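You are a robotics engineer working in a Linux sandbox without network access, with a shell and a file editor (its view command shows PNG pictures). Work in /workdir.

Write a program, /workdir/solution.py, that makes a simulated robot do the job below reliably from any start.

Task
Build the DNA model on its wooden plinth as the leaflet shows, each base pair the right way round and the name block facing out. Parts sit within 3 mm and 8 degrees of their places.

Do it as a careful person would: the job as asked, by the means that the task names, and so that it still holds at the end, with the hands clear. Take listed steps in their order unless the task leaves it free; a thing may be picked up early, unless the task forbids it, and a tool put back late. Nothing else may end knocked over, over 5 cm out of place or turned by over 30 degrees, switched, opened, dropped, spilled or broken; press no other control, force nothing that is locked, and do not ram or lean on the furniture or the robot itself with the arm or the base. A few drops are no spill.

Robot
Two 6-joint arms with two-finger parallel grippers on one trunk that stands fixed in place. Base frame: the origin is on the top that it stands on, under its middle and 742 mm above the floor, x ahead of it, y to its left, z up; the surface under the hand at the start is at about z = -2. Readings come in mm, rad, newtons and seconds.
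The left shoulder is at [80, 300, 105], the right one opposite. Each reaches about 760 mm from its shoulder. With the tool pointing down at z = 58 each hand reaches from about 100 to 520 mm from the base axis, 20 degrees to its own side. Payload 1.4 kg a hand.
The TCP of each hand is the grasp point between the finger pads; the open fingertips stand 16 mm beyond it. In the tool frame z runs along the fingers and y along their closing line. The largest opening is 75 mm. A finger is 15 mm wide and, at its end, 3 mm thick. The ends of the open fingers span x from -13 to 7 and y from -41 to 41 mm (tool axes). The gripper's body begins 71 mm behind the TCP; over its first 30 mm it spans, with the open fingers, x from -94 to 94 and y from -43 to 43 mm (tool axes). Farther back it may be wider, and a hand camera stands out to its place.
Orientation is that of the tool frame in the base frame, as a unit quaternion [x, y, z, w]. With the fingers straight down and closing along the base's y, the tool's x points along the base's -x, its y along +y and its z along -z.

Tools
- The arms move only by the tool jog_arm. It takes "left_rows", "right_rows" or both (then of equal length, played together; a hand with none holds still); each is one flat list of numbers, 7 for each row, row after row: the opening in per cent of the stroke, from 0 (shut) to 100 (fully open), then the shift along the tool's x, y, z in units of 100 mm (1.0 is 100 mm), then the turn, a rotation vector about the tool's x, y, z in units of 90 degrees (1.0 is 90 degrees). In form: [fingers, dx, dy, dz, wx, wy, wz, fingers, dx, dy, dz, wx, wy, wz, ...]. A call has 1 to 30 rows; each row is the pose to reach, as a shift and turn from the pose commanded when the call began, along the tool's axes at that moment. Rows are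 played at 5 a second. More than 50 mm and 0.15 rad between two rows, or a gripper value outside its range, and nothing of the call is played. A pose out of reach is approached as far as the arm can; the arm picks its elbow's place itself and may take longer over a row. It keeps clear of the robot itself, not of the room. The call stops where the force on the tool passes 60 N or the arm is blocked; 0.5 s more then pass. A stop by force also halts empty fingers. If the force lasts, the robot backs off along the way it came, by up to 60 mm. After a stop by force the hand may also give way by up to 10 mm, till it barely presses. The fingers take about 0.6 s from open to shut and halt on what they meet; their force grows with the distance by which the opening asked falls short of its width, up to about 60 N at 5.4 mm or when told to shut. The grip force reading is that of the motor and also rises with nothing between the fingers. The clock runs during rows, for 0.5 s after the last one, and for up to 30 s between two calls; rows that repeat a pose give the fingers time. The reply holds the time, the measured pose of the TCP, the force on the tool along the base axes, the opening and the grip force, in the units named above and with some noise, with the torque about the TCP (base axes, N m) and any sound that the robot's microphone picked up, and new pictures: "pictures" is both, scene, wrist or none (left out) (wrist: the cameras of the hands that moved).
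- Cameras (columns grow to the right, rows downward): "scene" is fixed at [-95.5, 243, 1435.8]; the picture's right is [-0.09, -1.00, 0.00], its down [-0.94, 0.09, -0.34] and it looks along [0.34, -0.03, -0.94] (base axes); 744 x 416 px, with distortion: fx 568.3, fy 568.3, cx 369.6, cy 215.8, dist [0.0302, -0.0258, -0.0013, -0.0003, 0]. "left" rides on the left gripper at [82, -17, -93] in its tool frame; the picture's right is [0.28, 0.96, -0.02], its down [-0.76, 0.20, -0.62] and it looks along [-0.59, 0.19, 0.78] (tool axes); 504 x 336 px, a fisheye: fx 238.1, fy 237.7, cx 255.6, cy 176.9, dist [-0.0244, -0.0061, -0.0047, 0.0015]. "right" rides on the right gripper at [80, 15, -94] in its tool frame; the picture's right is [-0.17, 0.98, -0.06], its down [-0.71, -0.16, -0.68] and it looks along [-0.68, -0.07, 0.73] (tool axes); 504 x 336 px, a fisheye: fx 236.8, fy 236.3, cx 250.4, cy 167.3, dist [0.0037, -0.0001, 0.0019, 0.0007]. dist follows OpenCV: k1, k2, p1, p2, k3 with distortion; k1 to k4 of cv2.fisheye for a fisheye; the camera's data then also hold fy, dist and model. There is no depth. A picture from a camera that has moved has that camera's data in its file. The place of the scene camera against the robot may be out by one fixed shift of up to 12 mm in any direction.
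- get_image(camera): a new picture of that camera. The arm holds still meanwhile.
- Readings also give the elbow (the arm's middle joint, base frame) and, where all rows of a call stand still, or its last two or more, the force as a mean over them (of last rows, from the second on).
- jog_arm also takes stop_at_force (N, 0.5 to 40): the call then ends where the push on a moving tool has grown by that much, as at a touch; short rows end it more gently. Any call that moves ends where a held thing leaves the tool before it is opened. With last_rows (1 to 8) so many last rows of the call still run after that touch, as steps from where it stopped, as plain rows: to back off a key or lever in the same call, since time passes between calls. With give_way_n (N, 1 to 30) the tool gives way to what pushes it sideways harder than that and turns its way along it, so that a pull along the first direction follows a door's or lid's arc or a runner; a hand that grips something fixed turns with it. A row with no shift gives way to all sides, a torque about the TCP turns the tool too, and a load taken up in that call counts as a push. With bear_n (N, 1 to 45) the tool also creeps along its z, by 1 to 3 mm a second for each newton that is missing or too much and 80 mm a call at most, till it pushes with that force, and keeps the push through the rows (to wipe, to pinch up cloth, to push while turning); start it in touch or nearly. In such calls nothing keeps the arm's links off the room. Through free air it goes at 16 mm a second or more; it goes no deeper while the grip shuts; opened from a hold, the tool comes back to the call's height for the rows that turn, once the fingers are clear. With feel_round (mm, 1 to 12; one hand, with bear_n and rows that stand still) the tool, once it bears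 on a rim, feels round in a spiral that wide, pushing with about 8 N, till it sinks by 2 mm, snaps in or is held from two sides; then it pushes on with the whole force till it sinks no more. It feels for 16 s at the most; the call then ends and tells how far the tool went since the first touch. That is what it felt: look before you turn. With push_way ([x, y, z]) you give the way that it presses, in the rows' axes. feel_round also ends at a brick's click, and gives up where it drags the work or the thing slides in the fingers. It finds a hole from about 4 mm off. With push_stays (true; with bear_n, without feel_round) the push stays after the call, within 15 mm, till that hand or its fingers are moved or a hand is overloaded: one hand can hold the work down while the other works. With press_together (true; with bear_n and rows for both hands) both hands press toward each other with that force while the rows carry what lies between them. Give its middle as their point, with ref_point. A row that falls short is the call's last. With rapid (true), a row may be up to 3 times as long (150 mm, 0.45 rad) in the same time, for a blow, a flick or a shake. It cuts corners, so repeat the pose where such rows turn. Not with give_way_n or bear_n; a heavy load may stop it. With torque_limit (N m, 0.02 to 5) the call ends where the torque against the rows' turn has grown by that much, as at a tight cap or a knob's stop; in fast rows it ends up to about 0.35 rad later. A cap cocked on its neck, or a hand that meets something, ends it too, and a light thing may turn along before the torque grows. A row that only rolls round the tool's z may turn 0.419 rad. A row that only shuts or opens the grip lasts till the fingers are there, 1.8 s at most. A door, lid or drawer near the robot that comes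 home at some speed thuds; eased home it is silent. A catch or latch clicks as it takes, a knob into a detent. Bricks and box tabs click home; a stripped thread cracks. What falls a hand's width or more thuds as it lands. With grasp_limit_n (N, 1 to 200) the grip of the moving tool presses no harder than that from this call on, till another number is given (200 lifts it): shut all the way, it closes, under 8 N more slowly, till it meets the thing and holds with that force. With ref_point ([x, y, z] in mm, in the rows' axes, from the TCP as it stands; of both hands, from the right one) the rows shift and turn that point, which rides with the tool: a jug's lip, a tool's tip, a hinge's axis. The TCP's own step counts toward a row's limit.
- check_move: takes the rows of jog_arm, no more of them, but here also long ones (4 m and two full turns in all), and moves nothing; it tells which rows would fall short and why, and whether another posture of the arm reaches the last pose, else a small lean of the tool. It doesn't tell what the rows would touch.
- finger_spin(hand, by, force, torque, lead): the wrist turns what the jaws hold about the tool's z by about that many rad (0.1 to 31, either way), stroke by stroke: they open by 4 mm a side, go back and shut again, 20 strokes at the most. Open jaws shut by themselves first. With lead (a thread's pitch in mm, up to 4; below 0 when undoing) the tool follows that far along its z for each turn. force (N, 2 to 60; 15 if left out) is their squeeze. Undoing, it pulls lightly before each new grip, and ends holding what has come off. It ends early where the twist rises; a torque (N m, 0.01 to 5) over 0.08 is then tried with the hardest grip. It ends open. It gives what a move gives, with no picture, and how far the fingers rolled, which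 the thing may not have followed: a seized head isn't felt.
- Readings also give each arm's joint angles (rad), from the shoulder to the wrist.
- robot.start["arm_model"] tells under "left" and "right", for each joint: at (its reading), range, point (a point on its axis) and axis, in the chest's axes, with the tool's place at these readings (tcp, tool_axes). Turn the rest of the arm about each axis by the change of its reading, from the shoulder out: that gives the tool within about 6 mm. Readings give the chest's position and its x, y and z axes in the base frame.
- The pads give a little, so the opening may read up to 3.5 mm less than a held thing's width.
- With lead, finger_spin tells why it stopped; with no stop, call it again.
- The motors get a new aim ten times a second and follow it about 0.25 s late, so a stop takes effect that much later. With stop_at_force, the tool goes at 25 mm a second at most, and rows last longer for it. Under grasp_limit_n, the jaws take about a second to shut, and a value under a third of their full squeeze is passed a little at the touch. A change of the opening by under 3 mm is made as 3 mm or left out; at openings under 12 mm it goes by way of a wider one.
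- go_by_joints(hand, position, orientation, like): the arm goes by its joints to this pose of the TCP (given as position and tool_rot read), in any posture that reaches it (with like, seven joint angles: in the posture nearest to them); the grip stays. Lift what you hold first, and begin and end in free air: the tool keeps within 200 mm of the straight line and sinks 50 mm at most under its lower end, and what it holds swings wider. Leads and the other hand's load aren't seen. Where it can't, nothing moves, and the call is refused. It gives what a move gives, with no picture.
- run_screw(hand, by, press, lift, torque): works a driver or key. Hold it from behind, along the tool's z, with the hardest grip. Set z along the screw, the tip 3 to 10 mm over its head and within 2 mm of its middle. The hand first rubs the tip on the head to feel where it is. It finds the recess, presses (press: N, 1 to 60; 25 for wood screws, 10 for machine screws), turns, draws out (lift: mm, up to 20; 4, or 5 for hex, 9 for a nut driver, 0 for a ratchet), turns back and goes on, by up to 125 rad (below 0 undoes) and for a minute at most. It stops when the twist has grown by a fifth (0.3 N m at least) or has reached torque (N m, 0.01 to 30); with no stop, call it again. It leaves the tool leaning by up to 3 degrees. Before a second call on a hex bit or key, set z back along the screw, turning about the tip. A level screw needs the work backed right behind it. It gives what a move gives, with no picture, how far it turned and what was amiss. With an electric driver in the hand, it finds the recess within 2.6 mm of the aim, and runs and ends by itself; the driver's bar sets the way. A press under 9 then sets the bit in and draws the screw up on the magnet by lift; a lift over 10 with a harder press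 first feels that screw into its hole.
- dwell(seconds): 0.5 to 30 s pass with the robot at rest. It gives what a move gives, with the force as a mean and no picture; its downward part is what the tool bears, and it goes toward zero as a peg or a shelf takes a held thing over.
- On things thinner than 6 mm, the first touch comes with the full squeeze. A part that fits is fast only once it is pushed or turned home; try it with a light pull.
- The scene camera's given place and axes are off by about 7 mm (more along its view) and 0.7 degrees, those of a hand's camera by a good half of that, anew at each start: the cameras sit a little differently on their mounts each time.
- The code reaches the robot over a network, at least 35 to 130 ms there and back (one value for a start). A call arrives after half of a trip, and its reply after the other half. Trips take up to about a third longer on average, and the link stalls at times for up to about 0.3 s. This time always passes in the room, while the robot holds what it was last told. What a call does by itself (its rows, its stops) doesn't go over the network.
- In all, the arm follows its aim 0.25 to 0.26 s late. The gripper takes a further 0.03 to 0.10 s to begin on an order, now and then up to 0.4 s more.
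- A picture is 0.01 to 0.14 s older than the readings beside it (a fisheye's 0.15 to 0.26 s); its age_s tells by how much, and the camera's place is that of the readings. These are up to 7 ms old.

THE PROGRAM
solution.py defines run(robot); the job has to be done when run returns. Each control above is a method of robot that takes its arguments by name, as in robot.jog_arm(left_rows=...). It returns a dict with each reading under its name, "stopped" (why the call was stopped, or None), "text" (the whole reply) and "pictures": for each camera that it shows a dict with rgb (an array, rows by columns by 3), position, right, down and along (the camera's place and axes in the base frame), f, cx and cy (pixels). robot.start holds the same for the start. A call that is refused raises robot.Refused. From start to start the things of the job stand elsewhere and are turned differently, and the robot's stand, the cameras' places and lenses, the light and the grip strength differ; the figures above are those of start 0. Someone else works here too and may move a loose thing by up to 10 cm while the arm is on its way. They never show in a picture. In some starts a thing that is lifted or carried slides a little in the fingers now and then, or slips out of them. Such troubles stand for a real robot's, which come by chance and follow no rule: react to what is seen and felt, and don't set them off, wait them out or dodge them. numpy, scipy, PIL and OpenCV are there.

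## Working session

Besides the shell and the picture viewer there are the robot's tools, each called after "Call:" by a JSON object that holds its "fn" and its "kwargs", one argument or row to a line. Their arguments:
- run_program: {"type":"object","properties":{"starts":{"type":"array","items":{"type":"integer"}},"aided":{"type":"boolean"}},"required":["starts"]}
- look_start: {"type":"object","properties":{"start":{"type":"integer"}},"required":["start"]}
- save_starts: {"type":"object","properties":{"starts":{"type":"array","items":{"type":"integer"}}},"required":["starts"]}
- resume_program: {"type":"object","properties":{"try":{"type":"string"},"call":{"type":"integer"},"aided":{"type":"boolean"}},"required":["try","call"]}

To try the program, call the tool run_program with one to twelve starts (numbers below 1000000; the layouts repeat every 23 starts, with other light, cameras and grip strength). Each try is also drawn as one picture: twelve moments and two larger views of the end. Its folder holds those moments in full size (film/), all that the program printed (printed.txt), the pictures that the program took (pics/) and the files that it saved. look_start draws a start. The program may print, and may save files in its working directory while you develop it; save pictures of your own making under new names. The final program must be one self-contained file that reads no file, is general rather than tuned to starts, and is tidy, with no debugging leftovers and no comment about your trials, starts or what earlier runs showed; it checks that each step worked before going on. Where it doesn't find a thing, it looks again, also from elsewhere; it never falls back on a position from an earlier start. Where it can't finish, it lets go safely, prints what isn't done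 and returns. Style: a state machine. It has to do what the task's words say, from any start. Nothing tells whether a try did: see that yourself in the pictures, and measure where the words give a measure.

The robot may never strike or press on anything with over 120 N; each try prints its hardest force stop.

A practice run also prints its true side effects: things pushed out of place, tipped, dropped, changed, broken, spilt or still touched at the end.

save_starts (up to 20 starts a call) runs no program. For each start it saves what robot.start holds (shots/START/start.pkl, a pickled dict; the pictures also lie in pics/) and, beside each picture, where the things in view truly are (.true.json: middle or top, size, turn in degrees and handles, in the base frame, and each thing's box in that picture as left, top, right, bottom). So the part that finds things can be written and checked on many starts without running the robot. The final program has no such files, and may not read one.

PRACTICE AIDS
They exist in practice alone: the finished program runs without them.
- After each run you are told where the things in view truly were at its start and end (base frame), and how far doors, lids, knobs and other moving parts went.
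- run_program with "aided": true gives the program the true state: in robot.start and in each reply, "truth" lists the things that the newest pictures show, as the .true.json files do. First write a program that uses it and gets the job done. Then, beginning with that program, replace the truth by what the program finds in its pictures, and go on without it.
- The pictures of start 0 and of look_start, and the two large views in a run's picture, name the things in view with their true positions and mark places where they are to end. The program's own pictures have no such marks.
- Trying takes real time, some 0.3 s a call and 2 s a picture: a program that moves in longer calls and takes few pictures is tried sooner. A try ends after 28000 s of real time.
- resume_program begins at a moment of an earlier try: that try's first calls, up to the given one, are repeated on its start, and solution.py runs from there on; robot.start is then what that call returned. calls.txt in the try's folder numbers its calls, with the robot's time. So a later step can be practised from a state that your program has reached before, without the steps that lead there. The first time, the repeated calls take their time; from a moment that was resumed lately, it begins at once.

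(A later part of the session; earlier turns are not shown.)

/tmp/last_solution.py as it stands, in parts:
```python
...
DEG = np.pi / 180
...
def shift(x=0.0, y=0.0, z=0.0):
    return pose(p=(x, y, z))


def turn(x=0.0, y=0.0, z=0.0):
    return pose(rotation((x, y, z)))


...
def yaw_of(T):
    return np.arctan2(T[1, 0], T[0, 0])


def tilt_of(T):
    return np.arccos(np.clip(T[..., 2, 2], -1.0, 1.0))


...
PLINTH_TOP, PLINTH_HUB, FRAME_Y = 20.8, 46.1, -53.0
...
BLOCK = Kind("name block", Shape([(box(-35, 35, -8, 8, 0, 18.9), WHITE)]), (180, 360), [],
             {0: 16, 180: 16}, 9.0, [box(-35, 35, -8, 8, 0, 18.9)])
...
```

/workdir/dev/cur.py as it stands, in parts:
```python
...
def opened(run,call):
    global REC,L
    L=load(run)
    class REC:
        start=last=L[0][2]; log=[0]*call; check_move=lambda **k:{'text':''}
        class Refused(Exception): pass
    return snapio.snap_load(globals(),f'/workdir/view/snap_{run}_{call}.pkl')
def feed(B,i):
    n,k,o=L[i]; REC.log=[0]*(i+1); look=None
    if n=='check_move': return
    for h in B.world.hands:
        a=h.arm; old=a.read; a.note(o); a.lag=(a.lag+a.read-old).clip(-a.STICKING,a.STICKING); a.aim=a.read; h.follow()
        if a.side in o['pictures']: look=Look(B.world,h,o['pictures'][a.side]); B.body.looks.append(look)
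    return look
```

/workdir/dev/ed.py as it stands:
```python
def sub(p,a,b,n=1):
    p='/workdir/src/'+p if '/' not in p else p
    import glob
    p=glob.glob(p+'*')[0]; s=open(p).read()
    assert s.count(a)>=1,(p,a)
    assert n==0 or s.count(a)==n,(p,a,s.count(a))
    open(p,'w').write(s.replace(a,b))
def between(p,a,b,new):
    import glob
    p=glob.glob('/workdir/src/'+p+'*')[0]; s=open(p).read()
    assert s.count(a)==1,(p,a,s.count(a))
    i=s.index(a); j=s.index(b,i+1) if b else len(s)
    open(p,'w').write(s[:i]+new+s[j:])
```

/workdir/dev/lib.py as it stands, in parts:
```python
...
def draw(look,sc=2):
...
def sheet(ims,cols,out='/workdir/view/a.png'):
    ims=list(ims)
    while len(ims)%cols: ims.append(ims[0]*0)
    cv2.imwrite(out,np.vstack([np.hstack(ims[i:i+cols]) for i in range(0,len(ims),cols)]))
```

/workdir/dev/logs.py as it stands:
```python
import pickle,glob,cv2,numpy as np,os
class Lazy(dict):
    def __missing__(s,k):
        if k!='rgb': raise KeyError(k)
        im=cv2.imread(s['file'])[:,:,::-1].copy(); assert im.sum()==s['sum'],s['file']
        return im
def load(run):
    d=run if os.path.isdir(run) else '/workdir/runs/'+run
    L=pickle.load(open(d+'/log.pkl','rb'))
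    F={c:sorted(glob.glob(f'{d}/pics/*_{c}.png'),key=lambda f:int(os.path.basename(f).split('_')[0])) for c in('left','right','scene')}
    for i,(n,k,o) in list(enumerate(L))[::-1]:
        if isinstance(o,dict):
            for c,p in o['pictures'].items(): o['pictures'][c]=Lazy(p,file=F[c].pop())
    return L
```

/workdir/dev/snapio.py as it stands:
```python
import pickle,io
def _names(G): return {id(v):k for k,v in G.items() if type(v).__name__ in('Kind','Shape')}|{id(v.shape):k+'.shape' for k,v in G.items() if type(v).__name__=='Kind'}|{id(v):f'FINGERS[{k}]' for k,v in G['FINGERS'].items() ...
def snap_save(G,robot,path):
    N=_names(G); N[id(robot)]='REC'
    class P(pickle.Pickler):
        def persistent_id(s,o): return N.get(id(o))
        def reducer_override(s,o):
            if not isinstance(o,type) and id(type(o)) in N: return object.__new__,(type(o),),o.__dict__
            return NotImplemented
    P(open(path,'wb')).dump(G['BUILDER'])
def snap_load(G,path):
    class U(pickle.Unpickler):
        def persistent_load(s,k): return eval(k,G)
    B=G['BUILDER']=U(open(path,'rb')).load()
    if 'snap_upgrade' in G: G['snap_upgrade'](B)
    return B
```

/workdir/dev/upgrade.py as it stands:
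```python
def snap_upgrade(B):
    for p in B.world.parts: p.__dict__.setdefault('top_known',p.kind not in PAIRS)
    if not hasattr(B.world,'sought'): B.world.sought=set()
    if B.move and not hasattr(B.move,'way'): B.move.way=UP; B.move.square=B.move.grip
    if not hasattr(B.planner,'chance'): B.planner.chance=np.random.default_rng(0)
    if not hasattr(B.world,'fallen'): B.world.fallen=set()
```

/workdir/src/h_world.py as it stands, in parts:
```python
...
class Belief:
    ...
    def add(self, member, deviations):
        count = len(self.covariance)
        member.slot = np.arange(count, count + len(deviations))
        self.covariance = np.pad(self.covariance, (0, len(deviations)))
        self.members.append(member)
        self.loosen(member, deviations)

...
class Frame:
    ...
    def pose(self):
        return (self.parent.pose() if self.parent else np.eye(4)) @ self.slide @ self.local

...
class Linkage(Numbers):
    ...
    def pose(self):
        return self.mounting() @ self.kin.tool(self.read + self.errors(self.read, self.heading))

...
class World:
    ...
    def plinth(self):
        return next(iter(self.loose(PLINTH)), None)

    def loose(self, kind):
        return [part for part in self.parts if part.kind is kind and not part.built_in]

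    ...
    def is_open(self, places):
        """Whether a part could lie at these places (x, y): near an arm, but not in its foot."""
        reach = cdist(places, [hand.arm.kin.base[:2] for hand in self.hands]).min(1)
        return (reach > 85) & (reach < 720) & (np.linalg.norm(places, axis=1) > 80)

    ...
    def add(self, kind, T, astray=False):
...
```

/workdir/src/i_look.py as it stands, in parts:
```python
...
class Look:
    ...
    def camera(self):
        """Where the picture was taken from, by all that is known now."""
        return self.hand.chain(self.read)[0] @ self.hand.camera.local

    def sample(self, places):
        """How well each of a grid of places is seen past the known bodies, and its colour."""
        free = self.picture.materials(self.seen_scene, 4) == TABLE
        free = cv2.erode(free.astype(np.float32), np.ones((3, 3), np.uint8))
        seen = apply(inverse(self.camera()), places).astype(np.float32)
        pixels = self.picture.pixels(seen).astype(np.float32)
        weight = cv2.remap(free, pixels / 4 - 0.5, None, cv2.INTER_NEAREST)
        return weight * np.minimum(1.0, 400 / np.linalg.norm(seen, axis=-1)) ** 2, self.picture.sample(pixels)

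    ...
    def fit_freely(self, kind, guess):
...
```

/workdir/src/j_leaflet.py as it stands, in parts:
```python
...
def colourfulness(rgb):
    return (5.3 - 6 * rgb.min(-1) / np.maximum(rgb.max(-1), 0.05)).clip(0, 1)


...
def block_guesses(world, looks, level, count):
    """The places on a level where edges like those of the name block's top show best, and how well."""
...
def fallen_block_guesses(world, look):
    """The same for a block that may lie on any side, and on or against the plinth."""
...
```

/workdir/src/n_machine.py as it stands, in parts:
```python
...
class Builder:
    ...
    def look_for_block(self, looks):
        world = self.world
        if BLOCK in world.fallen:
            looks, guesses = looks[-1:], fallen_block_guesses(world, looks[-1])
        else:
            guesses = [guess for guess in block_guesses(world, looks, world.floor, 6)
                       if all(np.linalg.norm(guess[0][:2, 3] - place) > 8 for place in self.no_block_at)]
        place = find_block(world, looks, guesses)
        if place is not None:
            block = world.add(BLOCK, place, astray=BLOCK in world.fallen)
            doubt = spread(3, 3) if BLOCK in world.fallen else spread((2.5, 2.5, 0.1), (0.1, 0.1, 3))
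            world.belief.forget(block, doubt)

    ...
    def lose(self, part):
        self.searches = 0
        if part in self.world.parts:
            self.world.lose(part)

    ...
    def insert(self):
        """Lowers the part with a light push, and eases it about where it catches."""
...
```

```bash
cd /workdir && cat src/j_leaflet.py && cat /tmp/a.py && cat dev/cur.py dev/block.py dev/drop.py
```

```text
# ---------------------------------------------------------------------------
# What takes several pictures to find: the leaflet's board and the pale name block
# ---------------------------------------------------------------------------

BOARD_LEAN = 30 * DEG
BOARD = Shape([(np.array(rectangle(0, 190, -200, 200, 0) + rectangle(143, 150, -200, 200, 250)), WHITE)])
# Its coloured drawings, to the left of its middle and up its slope.
DRAWINGS = np.array([(152, 216), (74, 209), (-2, 206), (-75, 202), (-150, 198), (154, 117), (78, 115),
                     (2, 115), (-75, 114), (-151, 112), (157, 29), (78, 25), (-16, 36), (-131, 48)])


def colourfulness(rgb):
    return (5.3 - 6 * rgb.min(-1) / np.maximum(rgb.max(-1), 0.05)).clip(0, 1)


def find_leaflet(world, looks):
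    """The board's pose and size that put colour on its drawings and none beside them."""
    side = np.r_[DRAWINGS[:, 0], DRAWINGS[:, 0] + 39, DRAWINGS[:, 0] - 39]
    slope = np.tile(DRAWINGS[:, 1], 3)
    probes = np.c_[slope * np.sin(BOARD_LEAN), side, slope * np.cos(BOARD_LEAN)]
    weights = np.repeat([1.0, -0.5, -0.5], len(DRAWINGS)) / len(DRAWINGS)
    corner, cell, counts = np.array([300, -620, world.floor]), 8.0, np.array([80, 155, 30])
    cells = corner + cell * np.indices(counts).reshape(3, counts[0], -1).transpose(1, 2, 0)
    colour, views = 0.0, 1.0
    for look in looks:
        seen, rgb = look.sample(cells)
        colour, views = colour + seen * colourfulness(rgb), views + seen
    colour = (colour / views).reshape(counts)

    chance = np.random.default_rng(0)
    guesses = chance.uniform((380, -400, -0.45, 0.9), (700, 400, 0.45, 1.2), (60000, 4))
    for reach in (8, 5, 3, 0):
        T = poses(about(2, guesses[:, 2]), np.c_[guesses[:, :2], np.full(len(guesses), corner[2])])
        places = (apply(T, probes * guesses[:, 3, None, None]) - corner) / cell
        scores = map_coordinates(colour, places.transpose(2, 0, 1), order=1) @ weights
        best = np.argsort(-scores)[:60]
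        found = (T[best[0]], guesses[best[0], 3], scores[best[0]])
        guesses = np.repeat(guesses[best], 50, axis=0)
        guesses += chance.normal(size=guesses.shape) * reach * (1, 1, 0.005, 0.004)
    return found


def block_guesses(world, looks, level, count):
    """The places on a level where edges like those of the name block's top show best, and how well."""
    cell, size = 1.5, world.size
    corner = np.array([0, -850, level + BLOCK.shape.high[2] * size])
    cells = corner + cell * np.indices((480, 1130, 1))[..., 0].transpose(1, 2, 0)
    edges, views = np.zeros(cells.shape[:2], complex), np.full(cells.shape[:2], 0.7)
    for look in looks:
        middle = (look.camera()[:2, 3] - corner[:2]) / cell
        near = tuple(slice(max(int(m - 340), 0), int(m + 340)) for m in middle)
        seen, rgb = look.sample(cells[near])
        shade = np.log(cv2.GaussianBlur(rgb.mean(2), (0, 0), 0.7).clip(0.05))
        slope = cv2.Sobel(shade, -1, 0, 1) / 8 + 1j * cv2.Sobel(shade, -1, 1, 0) / 8
        pale = cv2.erode((1 - colourfulness(rgb)) * (shade > -1.4), np.ones((5, 5), np.uint8))
        edges[near] += seen * pale * slope ** 2 / (np.abs(slope) ** 2 + 0.05 ** 2)
        views[near] += seen
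    edges /= views
    half = BLOCK.shape.high[:2] * size
    offsets = cell * (np.indices((65, 65)).transpose(1, 2, 0) - 32)
    best, best_yaw = np.zeros(views.shape), np.zeros(views.shape)
    for yaw in np.arange(0, 180, 4) * DEG:
        outside, score = np.abs(offsets @ about(2, yaw)[:2, :2]) - half, 1.0
        along = (edges * np.exp(-2j * yaw)).real.astype(np.float32)
        for axis, evidence in enumerate((along, -along)):
            line = np.exp(-(outside[..., axis] / 1.5) ** 2)
            edge = line * (outside[..., 1 - axis] < -1)
            blank = line * (np.abs(outside[..., 1 - axis] - 9) < 4) + 0.1 * (outside.max(2) < -4.5)
            shown = cv2.filter2D(evidence.clip(0), -1, edge / edge.sum() - blank / blank.sum())
            score = score * np.sqrt(shown.clip(0))
        best, best_yaw = np.maximum(best, score), np.where(score > best, yaw, best_yaw)
    best *= world.is_open(cells[..., :2].reshape(-1, 2)).reshape(best.shape)
    for _ in range(count):
        peak = np.unravel_index(best.argmax(), best.shape)
        yield shift(*cells[peak][:2], level) @ turn(z=best_yaw[peak]), best[peak]
        best[np.linalg.norm(cells - cells[peak], axis=2) < 14] = 0.0


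def fallen_block_guesses(world, look):
    """The same for a block that may lie on any side, and on or against the plinth."""
    _, half_width, height = BLOCK.shape.high * world.size
    for level in world.floor + np.linspace(-1, PLINTH_TOP, 3):
        for guess, score in block_guesses(world, [look], level, 3):
            for T in (guess, guess @ shift(0, height / 2, half_width) @ turn(x=np.pi / 2)):
                yield look.camera() @ look.fit_freely(BLOCK, T).pose, min(score, 0.15)


def find_block(world, looks, guesses):
    """The guess at the name block's pose that the pictures bear out best, or None."""
    found, best = None, 0.035
    loose = np.diag(spread((1.5, 1.5, 0.5), (0.2, 0.2, 2)) ** 2)
    for guess, score in guesses:
        if BOARD.distance(apply(inverse(world.leaflet[0]), guess[None, :3, 3]) / world.leaflet[1]) < 20:
            continue
        fits = [Fit(look.picture, [(BLOCK.shape, inverse(look.camera()) @ guess, world.size), *look.seen_scene],
                    0, look.camera()[2, :3], loose) for look in looks]
        score *= sum((fit.quality - 0.4) * fit.count for fit in fits) / (30 + sum(fit.count for fit in fits))
        DEBUG("block guess", guess[:3, 3], tilt_of(guess) / DEG, 100 * score)
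        if score > best:
            found, best = guess, score
    return found


# The strokes of the name on the block, in half millimetres.
NAME = ([(8, 1), (8, 18), (16, 18), (21, 13), (21, 6), (16, 1), (8, 1)], [(27, 18), (27, 1), (39, 18), (39, 1)],
        [(45, 18), (53, 1), (61, 18)], [(48, 12), (58, 12)])


def lettering(look, block):
    """The broad side (-1 or 1) that the block turns to the camera, and how the name stands on it.

    That is 1 for upright, -1 for upside down, 0 for a blank side and None where the picture leaves a doubt.
    """
    def strokes(shade, blur):
        shade = cv2.GaussianBlur(shade.astype(np.float32), (0, 0), blur)
        return shade - cv2.blur(shade, (13, 1))

    eye = apply(inverse(block.pose()), look.hand.camera.pose()[:3, 3])
    side = np.sign(eye[1])
    x, z = np.meshgrid(-side * np.arange(-22, 22, 0.5), np.arange(18.5, 0, -0.5))
    pixels, shown = look.shown(block, np.c_[x.ravel(), np.full(x.size, side * BLOCK.shape.high[1]), z.ravel()])
    face = strokes(np.log(look.picture.sample(pixels.reshape(*x.shape, 2)).mean(2).clip(0.02)), 1.2)
    name = strokes(cv2.polylines(np.ones((20, 70)), [np.array(line) for line in NAME], False, 0, 2), 1.9)
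    matches = {way: (cv2.matchTemplate(face[::way, ::way][:30], name, cv2.TM_CCOEFF_NORMED).clip(0)
                     * cv2.matchTemplate(face[::way, ::way][:30], name, cv2.TM_CCOEFF)).max() / (name ** 2).sum()
               for way in (1, -1)}
    way, match = max(matches.items(), key=lambda item: item[1])
    plain_to_see = shown.mean() > 0.8 and abs(eye[1]) * 190 ** 2 > 0.25 * np.linalg.norm(eye) ** 3
    DEBUG("lettering", side, float(matches[1]), float(matches[-1]), shown.mean(), eye)
    return side, way if match > 0.15 else 0 if match < 0.05 and plain_to_see else None


def slot_in(look, cap):
    """The turn of the slot in the cap's underside, and how well a dark slot matches the picture."""
    T, size = inverse(look.hand.camera.pose()) @ cap.pose(), look.world.size
    grid = np.mgrid[-26:26.1:0.5, -26:26.1:0.5, 0:1][..., 0].transpose(1, 2, 0)
    shade = look.picture.sample(look.picture.pixels(apply(T, grid * size))).mean(2)
    shade = cv2.GaussianBlur(shade.astype(float), (0, 0), 1.2)
    face = grid[26:-26, 26:-26]
    disc = (np.linalg.norm(face, axis=2) < 12.5) / (np.linalg.norm(face, axis=2) < 12.5).sum()
    variance = cv2.filter2D(shade ** 2, -1, disc) - cv2.filter2D(shade, -1, disc) ** 2
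    matches = {}
    for yaw in np.arange(-90, 90, 2) * DEG:
        outside = ((np.abs(face @ about(2, yaw))[..., :2] - (8.3, 5.4)).max(2) / 0.8).clip(-1, 1)
        pattern = outside - (outside * disc).sum()
        match = cv2.filter2D(shade, -1, pattern * disc) / np.sqrt((pattern ** 2 * disc).sum() * (variance + 1e-5))
        matches[yaw] = match[26:-26, 26:-26].max()
    return max(matches.items(), key=lambda item: item[1])


exec(open('dev/cur.py').read())
B=opened('024_start70',52); B.world.fallen.add(BLOCK); ims=[]
for i in (55,57,59):
    feed(B,i); t=time.time(); B.look_for_block(B.body.looks); print(time.time()-t)
    for b in B.world.loose(BLOCK): print('FOUND',b.pose()[:3,3],yaw_of(b.pose())/DEG,tilt_of(b.pose())/DEG); B.world.lose(b)
# exec this: current source + helpers to load snapshots and feed logged calls
import os,sys,glob,time,io
os.environ['OMP_NUM_THREADS']=os.environ['OPENBLAS_NUM_THREADS']='1'
sys.path.insert(0,'/workdir/dev')
from logs import load
import snapio
for f in sorted(glob.glob('/workdir/src/*.py'))+['/workdir/dev/rec.py','/workdir/dev/upgrade.py']: exec(compile(open(f).read(),f,'exec'))
_s=open('/workdir/dev/lib.py').read(); exec(_s[_s.index('def draw'):])
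def opened(run,call):
    global REC,L
    L=load(run)
    class REC:
        start=last=L[0][2]; log=[0]*call; check_move=lambda **k:{'text':''}
        class Refused(Exception): pass
    return snapio.snap_load(globals(),f'/workdir/view/snap_{run}_{call}.pkl')
def feed(B,i):
    n,k,o=L[i]; REC.log=[0]*(i+1); look=None
    if n=='check_move': return
    for h in B.world.hands:
        a=h.arm; old=a.read; a.note(o); a.lag=(a.lag+a.read-old).clip(-a.STICKING,a.STICKING); a.aim=a.read; h.follow()
        if a.side in o['pictures']: look=Look(B.world,h,o['pictures'][a.side]); B.body.looks.append(look)
    return look
# harness (after drop.py): drops the block twice, stops when it is in
def _blk(s):
    global PDROP
    PDROP=1.0 if s.setbacks<2 else 0
    if s.steps[0].part: s.moves=999
_wrap(Builder,'choose',_blk)
# harness: opens the fingers at a random row of some carries
import sys
_play=play; DROPS=[]
def play(robot,scripts,look=False):
    rng=globals().setdefault('RNG',np.random.default_rng(int(np.asarray(robot.start['pictures']['left']['rgb']).sum())))
    f=sys._getframe(); names=[]
    while f: names.append(f.f_code.co_name); f=f.f_back
    (arm,script),*_=scripts.items()
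    if 'carry' in names and BUILDER.move.step and len(script)>7 and rng.random()<PDROP:
        k=min(int((len(script)-1)*rng.random()**.45),len(script)-2); g=arm.gap+10
        print('  HARNESS DROP',len(REC.log),BUILDER.move.part.kind.name,k,len(script),arm.kin.tool(script[k][0])[:3,3].round())
        script=script[:k]+[(p,g) for p,_ in script[k:k+2]]; script+=[(script[-1][0],g)]*3+[(script[-1][0],0)]*3
        r={**_play(robot,{arm:script},False),'stopped':'harness drop'}; return r
    return _play(robot,scripts,look)
PDROP=0.22
```

```bash
cd /workdir && cat > /tmp/a.py <<'E'
exec(open('dev/cur.py').read())
B=opened('024_start70',52); B.world.fallen.add(BLOCK); ims=[]
for i in range(53,66):
    lk=feed(B,i)
    if lk is None: continue
    t=time.time()
    print(i, lk.camera()[:3,3].round())
    for level in B.world.floor+np.array([0,PLINTH_TOP]):
        print('  ',level,[(g[:2,3].round().tolist(),round(yaw_of(g)/DEG),round(float(s),3)) for g,s in block_guesses(B.world,[lk],level,3)])
    ims.append(draw(lk,1.0))
sheet(ims[:6],3)
E
python /tmp/a.py 2>&1 | tail -40
```

```text
53 [155. 288. 213.]
   -0.5336916417773212 [([561.0, 284.0], 172, 0.144), ([525.0, 256.0], 168, 0.119), ([549.0, 264.0], 160, 0.114)]
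   20.26630835822268 [([626.0, 368.0], 80, 0.143), ([520.0, 280.0], 164, 0.135), ([494.0, 305.0], 176, 0.126)]
55 [140. 291. 200.]
   -0.48723219705283083 [([234.0, 323.0], 172, 0.096), ([234.0, 341.0], 4, 0.091), ([116.0, 204.0], 88, 0.07)]
   20.31276780294717 [([230.0, 262.0], 12, 0.087), ([226.0, 335.0], 8, 0.085), ([198.0, 293.0], 60, 0.079)]
57 [122. 220. 224.]
   -0.4718996843960394 [([489.0, -36.0], 84, 0.148), ([64.0, -158.0], 176, 0.138), ([550.0, 264.0], 164, 0.124)]
   20.32810031560396 [([492.0, 296.0], 4, 0.138), ([512.0, 260.0], 164, 0.136), ([486.0, 244.0], 4, 0.135)]
59 [294. 120. 261.]
   -0.532211041920953 [([76.0, 398.0], 0, 0.186), ([699.0, 234.0], 60, 0.182), ([688.0, 112.0], 56, 0.158)]
   20.26778895807905 [([646.0, 6.0], 60, 0.168), ([681.0, 200.0], 168, 0.158), ([669.0, 82.0], 156, 0.155)]
61 [270. 138. 289.]
   -0.533823983258917 [([237.0, 263.0], 152, 0.146), ([693.0, 220.0], 56, 0.143), ([512.0, 190.0], 84, 0.14)]
   20.266176016741085 [([675.0, 186.0], 168, 0.159), ([684.0, 110.0], 164, 0.149), ([615.0, 192.0], 88, 0.148)]
63 [215. 573. 224.]
   -0.5182870491830885 [([309.0, 844.0], 88, 0.146), ([714.0, 580.0], 96, 0.117), ([465.0, 803.0], 4, 0.112)]
   20.281712950816914 [([436.0, 780.0], 4, 0.115), ([658.0, 520.0], 76, 0.114), ([486.0, 806.0], 84, 0.109)]
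```

View /workdir/view/a.png

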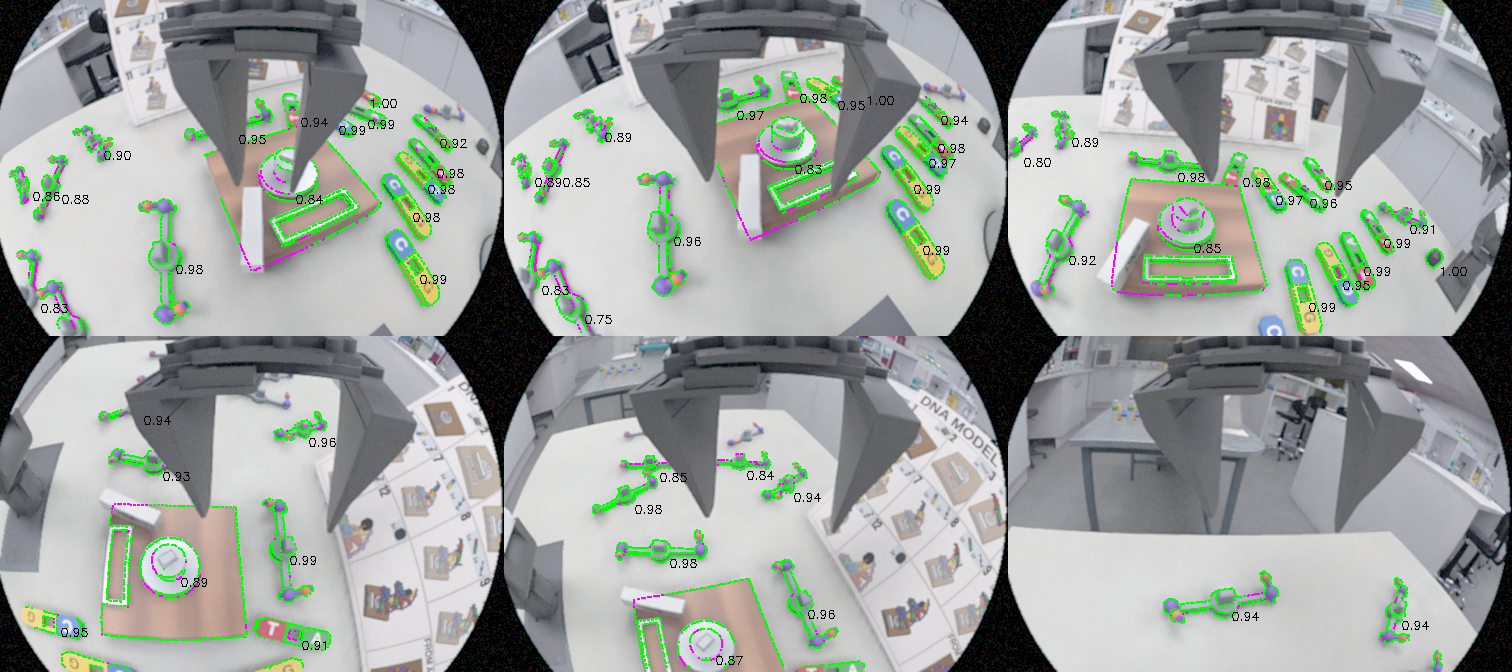

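```bash
cd /workdir && cat src/c_kit.py src/h_world.py
```

```text
# ---------------------------------------------------------------------------
# The kit at its nominal size, and the gripper
# ---------------------------------------------------------------------------

# The leaflet's strand from the plinth up, and where its first base points on the plinth.
STRAND = "ATGGCTAAC"
FIRST_TURN, TWIST, RISE = -20 * DEG, 36 * DEG, 18.7
HUB_HEIGHT, PAIR_HEIGHT, PEG_TOP = 9.7, 8.1, 25.8
PLINTH_TOP, PLINTH_HUB, FRAME_Y = 20.8, 46.1, -53.0


def rung_shape():
    solids = [(lathe((15, 0), (15, HUB_HEIGHT)), GREY), (peg(8, 5, HUB_HEIGHT, PEG_TOP, 1.9), GREY)]
    balls = []
    sugar, phosphate = (55, 0, 9.5), (52.6, 16.05, 18.45)
    backbone = [(54.15, -9.95, 3.9), sugar, phosphate, (50.1, 22.8, 22.2)]
    for T in (turn(), turn(z=np.pi)):
        solids.append((apply(T, box(12, 55, -3.9, 3.9, 2.0, 7.7)), GREY))
        solids += [(apply(T, rod(a, b, 3.5)), PURPLE) for a, b in zip(backbone, backbone[1:])]
        balls += [(apply(T, sugar), 8.1, PURPLE), (apply(T, phosphate), 5.65, ORANGE)]
    return Shape(solids, balls)


def pair_shape(long_colour, short_colour):
    def end(x):
        outline = ((abs(x), 10.8), (37, 10.8), (43.75, 5.8))
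        return np.vstack([box(a, a, -b, b, 0, PAIR_HEIGHT) for a, b in outline]) * (np.sign(x), 1, 1)

    walls = ((-8.3, 8.3, 5.4, 10.8), (-8.3, 8.3, -10.8, -5.4), (-12, -8.3, -10.8, 10.8))
    return Shape([(end(8.3), long_colour), (end(-12), short_colour)]
                 + [(box(*wall, 0, PAIR_HEIGHT), long_colour) for wall in walls])


def plinth_shape():
    slab = np.vstack([peg(69.6, 69.6, 4.5, PLINTH_TOP, 1.5), rectangle(-65, 65, -65, 65, 0)])
    disc = lathe((29.8, PLINTH_TOP), (29.8, 23.3), (28.05, 28.9), sides=32)
    frame = ((-39.8, 39.8, 8.55, 12.4), (-39.8, 39.8, -12.4, -8.55), (35.9, 39.8, -8.55, 8.55),
             (-39.8, -35.9, -8.55, 8.55))
    return Shape([(slab, WOOD), (disc, STEEL), (lathe((15.05, 28.9), (15.05, PLINTH_HUB)), GREY),
                  (apply(turn(z=FIRST_TURN - TWIST), peg(8, 5.1, PLINTH_HUB, 52.7, 1.6)), GREY)]
                 + [(box(*wall, PLINTH_TOP, 26.3) + (0, FRAME_Y, 0), STEEL) for wall in frame])


def finger_shape(side):
    """A finger in the tool's axes with its pad at y = 0, and the gripper's body behind it."""
    sections = [rectangle(-5.4, 6.3, 0, 2.7, 16), rectangle(-28.9, 5.7, 0.8, 7.6, -10.7),
                rectangle(-62.3, 7.1, 3.4, 23, -47.5)]
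    solids = [(sections[0] + sections[1], FINGER), (sections[1] + sections[2], FINGER),
              (box(-64, 8, -1, 27, -75, -46), UNKNOWN), (box(-94, 8, -45, 28, -100, -59), UNKNOWN)]
    return Shape([(np.multiply(corners, (1, side, 1)), material) for corners, material in solids])


class Kind:
    """A sort of part.

    symmetry, fit_symmetry: the turn about its z after which it looks, and sits, the same.
    patches: (material, middle, least and most area) of the colour patches that betray it.
    grips: for each turn of the jaws about its z, in degrees, its width between them.
    tip_height: how far the fingertips stay above its foot.
    handles: boxes whose faces the jaws can pinch, however the part lies.
    """

    def __init__(self, name, shape, symmetries, patches, grips=None, tip_height=0.0, handles=()):
        self.name, self.shape, self.patches = name, shape, patches
        self.symmetry, self.fit_symmetry = np.multiply(symmetries, DEG)
        self.grips, self.tip_height, self.handles = grips, tip_height, handles


def pair_kind(name, long_colour, short_colour):
    patches = [(long_colour, (17, 0, 6), 250, 2500), (short_colour, (-27, 0, 6), 150, 1500)]
    return Kind(name, pair_shape(long_colour, short_colour), (360, 360), patches, {0: 21.6, 180: 21.6}, 1.7,
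                [box(-37, 37, -10.8, 10.8, 0, PAIR_HEIGHT)])


RUNG = Kind("rung", rung_shape(), (180, 180), [(PURPLE, (55, 0, 10), 70, 700)],
            {0: 10, 90: 16, 180: 10, 270: 16}, HUB_HEIGHT + 2.5,
            [box(-8, 8, -5, 5, HUB_HEIGHT, 24), box(-46, 46, -3.9, 3.9, 2.0, 7.7)])
PAIR_AT, PAIR_GC = pair_kind("A-T pair", GREEN, RED), pair_kind("G-C pair", YELLOW, BLUE)
PLINTH = Kind("plinth", plinth_shape(), (360, 360), [(WOOD, (0, 0, 14), 4000, 30000)])
BLOCK = Kind("name block", Shape([(box(-35, 35, -8, 8, 0, 18.9), WHITE)]), (180, 360), [],
             {0: 16, 180: 16}, 9.0, [box(-35, 35, -8, 8, 0, 18.9)])
CAP = Kind("cap", Shape([(lathe((14.6, 0), (14.6, 15.8), (11.9, 20.5), (6, 23.6)), BLACK)]), (0.1, 180),
           [(BLACK, (0, 0, 11), 350, 1300)], dict.fromkeys(range(0, 360, 30), 29.2), 4.0,
           [box(-14.6, 14.6, -3, 3, 0, 15.8), box(-3, 3, -14.6, 14.6, 0, 15.8)])
PAIRS = (PAIR_AT, PAIR_GC)
KINDS = (PLINTH, RUNG, PAIR_AT, PAIR_GC, CAP, BLOCK)
FINGERS = {side: finger_shape(side) for side in (1, -1)}


class Step:
    """One part to add, and its place on the plinth.

    snug: how far above its place the part binds, so that it has to be pressed from there on.
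    entry: from how far above that its seat guides it.
    under: the step that adds its seat.
    """

    def __init__(self, name, kind, place, entry, under=None, snug=0.0):
        self.name, self.kind, self.place = name, kind, place
        self.entry, self.under, self.snug, self.part = entry, under, snug, None


def leaflet_steps(strand):
    steps, rung = [Step("name block", BLOCK, shift(0, FRAME_Y, PLINTH_TOP), 5.5)], None
    place = shift(z=PLINTH_HUB) @ turn(z=FIRST_TURN)
    for layer, base in enumerate(strand, 1):
        rung = Step("rung %d" % layer, RUNG, place, PEG_TOP - RISE, rung)
        way_round = turn(z=0 if base in "AG" else np.pi)
        steps += [rung, Step("base pair %d" % layer, PAIR_AT if base in "AT" else PAIR_GC,
                             place @ shift(z=HUB_HEIGHT) @ way_round, PEG_TOP - HUB_HEIGHT, rung)]
        place = place @ shift(z=RISE) @ turn(z=TWIST)
    return steps + [Step("cap", CAP, rung.place @ shift(z=RISE), 2.3, rung, snug=4.7)]


# ---------------------------------------------------------------------------
# What is believed about the parts and about the arms' errors
# ---------------------------------------------------------------------------


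def spread(mm, degrees):
    """Standard deviations of a twist."""
    return np.r_[np.broadcast_to(mm, 3), np.broadcast_to(degrees, 3) * DEG]


LYING_ANYWHERE = spread((30, 30, 0.1), (0.1, 0.1, 20))


def is_flat(T):
    """Whether a pose over the table is that of a part standing on it."""
    return tilt_of(T) < 6 * DEG and T[2, 3] < 4


class Belief:
    """One Kalman filter over all that is estimated; each member owns a slice of its state."""

    def __init__(self):
        self.covariance, self.members = np.zeros((0, 0)), []

    def add(self, member, deviations):
        count = len(self.covariance)
        member.slot = np.arange(count, count + len(deviations))
        self.covariance = np.pad(self.covariance, (0, len(deviations)))
        self.members.append(member)
        self.loosen(member, deviations)

    def remove(self, member):
        self.members.remove(member)
        self.covariance = np.delete(np.delete(self.covariance, member.slot, 0), member.slot, 1)
        for other in self.members:
            other.slot = other.slot - len(member.slot) * (other.slot > member.slot[0])

    def loosen(self, member, deviations):
        self.covariance[member.slot, member.slot] += np.square(deviations)

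    def widen(self, member, covariance):
        self.covariance[np.ix_(member.slot, member.slot)] += covariance

    def forget(self, member, deviations):
        self.covariance[member.slot] = self.covariance[:, member.slot] = 0.0
        self.loosen(member, deviations)

    def absorb(self, predict, measured, information, pull=0.0):
        """Takes in a measured pose; predict gives the expected one and its Jacobian."""
        done = np.zeros(len(self.covariance))
        for _ in range(3):
            expected, jacobian = predict()
            cross = self.covariance @ jacobian.T
            gain = cross @ np.linalg.inv(np.eye(6) + information @ jacobian @ cross)
            surprise = to_twist(inverse(expected) @ measured) + jacobian @ done
            step = gain @ (pull + information @ surprise) - done
            for member in self.members:
                member.correct(step[member.slot])
            done += step
        self.covariance -= gain @ information @ cross.T
        self.covariance = (self.covariance + self.covariance.T) / 2


class Numbers:
    """Plain estimated numbers."""

    def __init__(self, belief, values, deviations):
        self.values = np.array(values, float)
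        belief.add(self, deviations)

    def correct(self, step):
        self.values += step


class Frame:
    """An estimated pose relative to a parent frame."""

    def __init__(self, belief, parent, local, deviations):
        self.belief, self.parent, self.local = belief, parent, local
        self.slide = np.eye(4)
        belief.add(self, deviations)

    def correct(self, step):
        self.local = self.local @ from_twist(step)

    def pose(self):
        return (self.parent.pose() if self.parent else np.eye(4)) @ self.slide @ self.local

    def jacobian(self):
        """How the frame's twist, about the base's origin and axes, depends on the state."""
        jacobian = self.parent.jacobian() if self.parent else np.zeros((6, len(self.belief.covariance)))
        jacobian[:, self.slot] = adjoint(self.pose())
        return jacobian

    def located(self):
        """The pose, and how a twist about the frame's own axes depends on the state."""
        return self.pose(), adjoint(inverse(self.pose())) @ self.jacobian()

    def put(self, parent, local, deviations):
        self.parent, self.local = parent, local
        self.belief.forget(self, deviations)


class Linkage(Numbers):
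    """An arm's true end: its joints read with offsets, have backlash and sag under load."""

    def __init__(self, belief, kin):
        self.kin = kin
        self.foot = Frame(belief, None, shift(*kin.base), spread((12, 6, 5), (0.4, 1, 0.4)))
        offsets, sag = (0.4, 0.6, 0.6, 3, 2, 2), (0, 0.4, 0.3, 0.6, 0, 0)
        backlash = (0.15, 0.05, 0.05, 0.05, 0.05, 0.05)
        super().__init__(belief, np.zeros(18), np.array(offsets + backlash + sag) * DEG)
        self.read, self.heading = np.zeros(6), np.zeros(6)

    def _levers(self, read):
        points = self.kin.chain(read)[1][..., :2]
        reach = np.linalg.norm(points[..., 4:5, :] - points, axis=-1)
        return reach * (0, 1 / 400, 1 / 250, 1 / 74, 0, 0)

    def errors(self, read, heading=0.0):
        """What has to be added to the joints' readings."""
        offsets, backlash, sag = self.values.reshape(3, 6)
        return offsets + backlash * heading + sag * self._levers(read)

    def mounting(self):
        return self.foot.pose() @ shift(*-self.kin.base)

    def pose(self):
        return self.mounting() @ self.kin.tool(self.read + self.errors(self.read, self.heading))

    def jacobian(self):
        by_joint = self.kin.jacobian(self.read + self.errors(self.read, self.heading), np.zeros(3))
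        jacobian = self.foot.jacobian()
        by_joint = adjoint(self.mounting()) @ by_joint
        jacobian[:, self.slot] = np.hstack([by_joint, by_joint * self.heading,
                                            by_joint * self._levers(self.read)])
        return jacobian


class Hand:
    """Where an arm's jaws, fingers and camera truly are."""

    WOBBLE = spread(0.45, 0.13)

    def __init__(self, belief, arm, start_picture):
        self.belief, self.arm = belief, arm
        self.linkage = Linkage(belief, arm.kin)
        self.flange = Frame(belief, self.linkage, np.eye(4), spread(1.5, 0.7))
        self.jaws = Frame(belief, self.flange, np.eye(4), self.WOBBLE)
        mount = inverse(arm.tool) @ start_picture.read_pose
        self.camera = Frame(belief, self.jaws, mount, spread(4, 0.35))
        self.fingers = [Frame(belief, self.jaws, np.eye(4), spread(0.25, 0.25)) for _ in FINGERS]
        for finger, side in zip(self.fingers, FINGERS):
            finger.shape, finger.sightings = FINGERS[side], 0
        # Whatever the joints' errors, the TCP is read to some millimetres in front of the arm.
        ahead = shift(*arm.kin.base) @ shift(340) @ DOWN
        self.linkage.read = arm.kin.solve(ahead)[0]
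        belief.absorb(self.flange.located, ahead, np.diag(spread(3, 90) ** -2))
        self.rest = self.overview(np.sign(arm.kin.base[1]) * 50, 170, 160, 4)
        self.bound_for, self.troubles, self.white = arm.tool, [], np.full(3, 170.0)
        self.follow()

    def overview(self, bearing, radius, height, lean):
        """A posture that holds the hand high over the table; the angles are in degrees."""
        kin = self.arm.kin
        T = shift(*kin.base[:2]) @ turn(z=bearing * DEG) @ shift(radius, 0, height) @ turn(y=-lean * DEG)
        return kin.solve(T @ DOWN)[0].clip(kin.low + 0.04, kin.high - 0.04)

    def follow(self):
        """Takes over the arm's latest readings. An error beyond the usual wobble lasts over short moves."""
        error = to_twist(self.jaws.local) * np.exp(-np.sum((self.arm.read - self.linkage.read) ** 2))
        error *= (np.abs(error) > 4 * self.WOBBLE).any()
        self.jaws.put(self.flange, from_twist(error), self.WOBBLE + 0.3 * np.abs(error))
        self.linkage.read, self.linkage.heading = self.arm.read, self.arm.lag / Arm.STICKING
        for finger, side in zip(self.fingers, FINGERS):
            finger.slide = shift(y=side * self.arm.gap / 2)

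    def posture_for(self, T):
        """The readings at which the jaws have these poses, and the slack to the arm's limits."""
        kin = self.arm.kin
        true, short = kin.solve(inverse(self.linkage.mounting()) @ T @ inverse(self.flange.local))
        read = true - self.linkage.errors(true - self.linkage.errors(true))
        # An outward shift of the foot stands for errors in the joints, so it adds nothing to the reach.
        outward = about(2, true[..., 0])[..., 0] @ (self.linkage.foot.local[:3, 3] - kin.base)
        least_bend = np.sqrt(0.15 ** 2 + 8 * outward.clip(0) / kin.links[1:3, 2].sum())
        return read, np.minimum(kin.slack(read), read[..., 2] - least_bend - short / 100)

    def reach(self, places, grips):
        """Postures for gripping things at these places, and how far they must lean to be in reach."""
        places, grips = (T[..., None, :, :] for T in np.broadcast_arrays(places, grips))
        leans = np.r_[-10:-4:2, -4:6:0.5, 6:26:2] * DEG
        swing = about(2, self.arm.kin.solve(places @ grips)[0][..., 0])
        R = swing @ about(1, -leans) @ swing.swapaxes(-1, -2) @ places[..., :3, :3]
        postures, slack = self.posture_for(poses(R, places[..., :3, 3]) @ grips)
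        best = (np.minimum(slack, 0.04) - 0.2 * np.abs(leans)).argmax(-1)[..., None]
        in_reach = np.take_along_axis(slack, best, -1)[..., 0] >= 0.03
        return (np.take_along_axis(postures, best[..., None], -2)[..., 0, :],
                np.where(in_reach, np.abs(leans[best[..., 0]]), np.inf))

    def bad_luck(self, jaws):
        """For poses of the jaws: about how often things have gone wrong on the way to such a pose."""
        return sum(np.exp(-(((jaws - T) / (0.7, 0.7, 0.7, 40)) ** 2).sum((-2, -1))) for T in self.troubles)

    def chain(self, read):
        """The jaws' poses and the joints' places and axes at these readings."""
        T, points, axes = self.arm.kin.chain(read + self.linkage.errors(read))
        mounting = self.linkage.mounting()
        return mounting @ T @ self.flange.local, apply(mounting, points), axes


class Part(Frame):
    """One piece of the kit."""

    def __init__(self, belief, kind, parent, local):
        super().__init__(belief, parent, local, LYING_ANYWHERE)
        self.kind, self.shape = kind, kind.shape
        self.sightings = self.studies = self.relays = 0
        self.built_in, self.turn_known = False, kind.symmetry == kind.fit_symmetry
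        self.top_known = kind not in PAIRS


class World:
    """The table, the parts found so far and the hands."""

    def __init__(self, arms, start):
        self.belief = Belief()
        self.scale = Numbers(self.belief, [1.0], [0.05])
        self.table = Frame(self.belief, None, shift(z=-4), spread((0, 0, 5), 0))
        self.hands = [Hand(self.belief, arm, Picture(start["pictures"][arm.side])) for arm in arms]
        self.parts, self.leaflet, self.handled = [], None, None
        self.sought, self.fallen = set(), set()
        self.on_table = [(0.0, 0.0)]
        cells = np.mgrid[30:720:30, -840:841:30].reshape(2, -1).T
        self.cells = cells[self.is_open(cells)]
        self.curiosity = np.ones(len(self.cells))

    @property
    def size(self):
        return self.scale.values[0]

    @property
    def floor(self):
        return self.table.local[2, 3]

    @property
    def plinth(self):
        return next(iter(self.loose(PLINTH)), None)

    def loose(self, kind):
        return [part for part in self.parts if part.kind is kind and not part.built_in]

    def other(self, hand):
        return self.hands[1 - self.hands.index(hand)]

    def load_of(self, hand):
        return next((part for part in self.parts if part.parent is hand.jaws), None)

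    def middle_of(self, part):
        return apply(part.pose(), part.shape.spots.mean(0) * self.size)

    def peak(self):
        """The top of the helix as far as it is built."""
        return max((self.top_of(part)[:3, 3] for part in self.parts
                    if part.parent is self.plinth and part.kind is not BLOCK),
                   key=lambda top: top[2], default=-99 * UP)

    def top_of(self, part, above=0.0):
        return shift(*apply(part.pose(), UP * (part.shape.high[2] * self.size + above)))

    def is_astray(self, part):
        """Whether a loose part is tipped, or lies on another thing."""
        return part.parent is self.table and not is_flat(part.local)

    def leeway(self, part, mm, degrees):
        """The covariance of a slide of this size, in the ways that the part is free to go."""
        shifts, turns = np.ones(3), np.ones(3)
        if part.parent is self.table:
            shifts[2] = turns[:2] = 1.0 if self.is_astray(part) else 0.02
        elif part.parent is not self.plinth:
            shifts[1] = turns[::2] = 0.2
        axes = adjoint(inverse(pose(part.local)))
        return axes * spread(mm * shifts, degrees * turns) ** 2 @ axes.T

    def jolt(self, strength):
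        """Allows for the plinth having slid, and the parts on it having shifted in their play."""
        self.belief.loosen(self.plinth, strength * spread((0.4, 0.4, 0), (0, 0, 0.3)))
        for part in self.parts:
            if part.built_in:
                self.belief.loosen(part, strength * spread((1, 1, 0.1), (0.3, 0.3, 1)) * part.local[2, 3] / 300)

    def is_open(self, places):
        """Whether a part could lie at these places (x, y): near an arm, but not in its foot."""
        reach = cdist(places, [hand.arm.kin.base[:2] for hand in self.hands]).min(1)
        return (reach > 85) & (reach < 720) & (np.linalg.norm(places, axis=1) > 80)

    def is_table(self, places):
        """Whether these places (x, y) lie between things that have been seen on the table."""
        edges = ConvexHull(self.on_table).equations
        return (places @ edges[:, :2].T + edges[:, 2]).max(1) < -10

    def add(self, kind, T, astray=False):
        local = shift(*T[:2, 3]) @ turn(z=yaw_of(T))
        self.on_table += list(apply(local, kind.shape.beads(40)[:, :3])[:, :2])
        if kind is PLINTH and self.plinth:
            self.plinth.put(self.table, local, LYING_ANYWHERE)
            return self.plinth
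        self.parts.append(Part(self.belief, kind, self.table, local))
        if astray:
            self.parts[-1].put(self.table, inverse(self.table.pose()) @ T, spread(30, 20))
        return self.parts[-1]

    def turn_over(self, part, half_turn):
        """Takes a part to lie the other way up than was thought."""
        part.put(part.parent, part.local @ shift(z=part.shape.high[2] * self.size) @ half_turn, spread(2, 2))

    def lose(self, part):
        """Forgets a part that is not where it was; it is most likely near there."""
        self.curiosity += 10 * np.exp(-((self.cells - part.pose()[:2, 3]) ** 2).sum(1) / 130 ** 2)
        self.sought.add(part.kind)
        if part.parent is not self.table:
            self.fallen.add(part.kind)
        self.parts.remove(part)
        self.belief.remove(part)
        if part is self.handled:
            self.handled = None
```

```bash
cd /workdir && cat > /tmp/e.py <<'E'
import sys; sys.path.insert(0,'dev'); from ed import *
sub('i','''    def sample(self, places):
        """How well each of a grid of places is seen past the known bodies, and its colour."""
        free = self.picture.materials(self.seen_scene, 4) == TABLE
        free = cv2.erode(free.astype(np.float32), np.ones((3, 3), np.uint8))
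''','''    def sample(self, places, grounds=(TABLE,)):
        """How well each of a grid of places is seen against one of these grounds, and its colour."""
        materials = self.picture.materials(self.seen_scene, 4)
        free = sum(cv2.erode(np.float32(materials == ground), np.ones((3, 3), np.uint8)) for ground in grounds)
''')
between('j','def block_guesses','    half = BLOCK','''def block_guesses(world, looks, count, height=0.0):
    """The places where edges like those of the name block's top show best, and how well.

    With a height over the table, only places on or against the plinth count.
    """
    cell, size, level = 1.5, world.size, world.floor + height
    corner = np.array([0, -850, level + BLOCK.shape.high[2] * size])
    cells = corner + cell * np.indices((480, 1130, 1))[..., 0].transpose(1, 2, 0)
    if height:
        cells = cells[:170, :170] + (world.plinth.pose()[:3, 3] - cells[85, 85]) * (1, 1, 0)
    edges, views = np.zeros(cells.shape[:2], complex), np.full(cells.shape[:2], 0.7)
    for look in looks:
        middle = (look.camera()[:3, 3] - cells[0, 0])[:2] / cell
        near = tuple(slice(int(m - 340), int(m + 340)) for m in middle.clip(340))
        seen, rgb = look.sample(cells[near], (TABLE, WOOD) if height else (TABLE,))
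        shade = np.log(cv2.GaussianBlur(rgb.mean(2), (0, 0), 0.7).clip(0.05))
        slope = cv2.Sobel(shade, -1, 0, 1) / 8 + 1j * cv2.Sobel(shade, -1, 1, 0) / 8
        pale = cv2.erode((1 - colourfulness(rgb)) * (shade > -1.4), np.ones((5, 5), np.uint8))
        edges[near] += seen * (1.0 if height else pale) * slope ** 2 / (np.abs(slope) ** 2 + 0.05 ** 2)
        views[near] += seen
    edges /= views
''')
E
python /tmp/e.py; cat dev/ed.py; sed -n 42,70p src/j_leaflet.py
```

```text
def sub(p,a,b,n=1):
    p='/workdir/src/'+p if '/' not in p else p
    import glob
    p=glob.glob(p+'*')[0]; s=open(p).read()
    assert s.count(a)>=1,(p,a)
    assert n==0 or s.count(a)==n,(p,a,s.count(a))
    open(p,'w').write(s.replace(a,b))
def between(p,a,b,new):
    import glob
    p=glob.glob('/workdir/src/'+p+'*')[0]; s=open(p).read()
    assert s.count(a)==1,(p,a,s.count(a))
    i=s.index(a); j=s.index(b,i+1) if b else len(s)
    open(p,'w').write(s[:i]+new+s[j:])

def block_guesses(world, looks, count, height=0.0):
    """The places where edges like those of the name block's top show best, and how well.

    With a height over the table, only places on or against the plinth count.
    """
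    cell, size, level = 1.5, world.size, world.floor + height
    corner = np.array([0, -850, level + BLOCK.shape.high[2] * size])
    cells = corner + cell * np.indices((480, 1130, 1))[..., 0].transpose(1, 2, 0)
    if height:
        cells = cells[:170, :170] + (world.plinth.pose()[:3, 3] - cells[85, 85]) * (1, 1, 0)
    edges, views = np.zeros(cells.shape[:2], complex), np.full(cells.shape[:2], 0.7)
    for look in looks:
        middle = (look.camera()[:3, 3] - cells[0, 0])[:2] / cell
        near = tuple(slice(int(m - 340), int(m + 340)) for m in middle.clip(340))
        seen, rgb = look.sample(cells[near], (TABLE, WOOD) if height else (TABLE,))
        shade = np.log(cv2.GaussianBlur(rgb.mean(2), (0, 0), 0.7).clip(0.05))
        slope = cv2.Sobel(shade, -1, 0, 1) / 8 + 1j * cv2.Sobel(shade, -1, 1, 0) / 8
        pale = cv2.erode((1 - colourfulness(rgb)) * (shade > -1.4), np.ones((5, 5), np.uint8))
        edges[near] += seen * (1.0 if height else pale) * slope ** 2 / (np.abs(slope) ** 2 + 0.05 ** 2)
        views[near] += seen
    edges /= views
    half = BLOCK.shape.high[:2] * size
    offsets = cell * (np.indices((65, 65)).transpose(1, 2, 0) - 32)
    best, best_yaw = np.zeros(views.shape), np.zeros(views.shape)
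    for yaw in np.arange(0, 180, 4) * DEG:
        outside, score = np.abs(offsets @ about(2, yaw)[:2, :2]) - half, 1.0
        along = (edges * np.exp(-2j * yaw)).real.astype(np.float32)
        for axis, evidence in enumerate((along, -along)):
```

```bash
cd /workdir && cat > /tmp/e.py <<'E'
import sys; sys.path.insert(0,'dev'); from ed import *
sub('j','''    if height:
        cells = cells[:170, :170] + (world.plinth.pose()[:3, 3] - cells[85, 85]) * (1, 1, 0)
''','')
sub('j','''        middle = (look.camera()[:3, 3] - cells[0, 0])[:2] / cell
        near = tuple(slice(int(m - 340), int(m + 340)) for m in middle.clip(340))
''','''        middle = (look.camera()[:2, 3] - corner[:2]) / cell
        near = tuple(slice(max(int(m - 340), 0), int(m + 340)) for m in middle)
''')
sub('j','''    best *= world.is_open(cells[..., :2].reshape(-1, 2)).reshape(best.shape)
''','''    best *= (np.linalg.norm(cells - world.plinth.pose()[:3, 3], axis=2) < 130 if height
             else world.is_open(cells[..., :2].reshape(-1, 2)).reshape(best.shape))
''')
between('j','def fallen_block_guesses','def find_block','''def fallen_block_guesses(world, look):
    """The same for a block that may lie on any side, and on or against the plinth."""
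    _, half_width, block_height = BLOCK.shape.high * world.size
    for height in (0.0, PLINTH_TOP / 2, PLINTH_TOP):
        for guess, score in block_guesses(world, [look], 3 if height else 6, height):
            for T in (guess, guess @ shift(0, block_height / 2, half_width) @ turn(x=np.pi / 2)):
                yield look.camera() @ look.fit_freely(BLOCK, T).pose, min(score, 0.15)


''')
sub('n','block_guesses(world, looks, world.floor, 6)','block_guesses(world, looks, 6)')
E
python /tmp/e.py; cat > /tmp/a.py <<'E'
exec(open('dev/cur.py').read())
B=opened('024_start70',52); B.world.fallen.add(BLOCK); ims=[]
def DEBUG(*a):
    if a[0]=='block guess' and a[-1]>1.5: print(*[np.round(x,1) if not isinstance(x,str) else x for x in a])
for i in (53,55,57,59,61,63):
    feed(B,i); t=time.time(); B.look_for_block(B.body.looks); print(i,round(time.time()-t,1))
    for b in B.world.loose(BLOCK): print('FOUND',b.pose()[:3,3],yaw_of(b.pose())/DEG,tilt_of(b.pose())/DEG); B.world.lose(b)
E
python /tmp/a.py
```

```text
block guess [245.3 248.3  18.1] 1.9 6.1
block guess [248.  234.8  16. ] 90.9 4.0
block guess [233.5 253.9  24.3] 13.8 2.5
block guess [242.9 249.4  20.7] 0.9 6.9
block guess [247.  236.3  18.4] 84.6 2.3
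block guess [234.6 254.2  23.4] 13.1 4.5Traceback (most recent call last):
  File "/tmp/a.py", line 6, in <module>
    feed(B,i); t=time.time(); B.look_for_block(B.body.looks); print(i,round(time.time()-t,1))
                              ~~~~~~~~~~~~~~~~^^^^^^^^^^^^^^
  File "/workdir/src/n_machine.py", line 59, in look_for_block
    block = world.add(BLOCK, place, astray=BLOCK in world.fallen)
  File "/workdir/dev/rec.py", line 15, in new
    def new(self,*a,**k): before(self,*a,**k); return old(self,*a,**k)
                          ~~~~~~^^^^^^^^^^^^^
TypeError: <lambda>() got an unexpected keyword argument 'astray'
```

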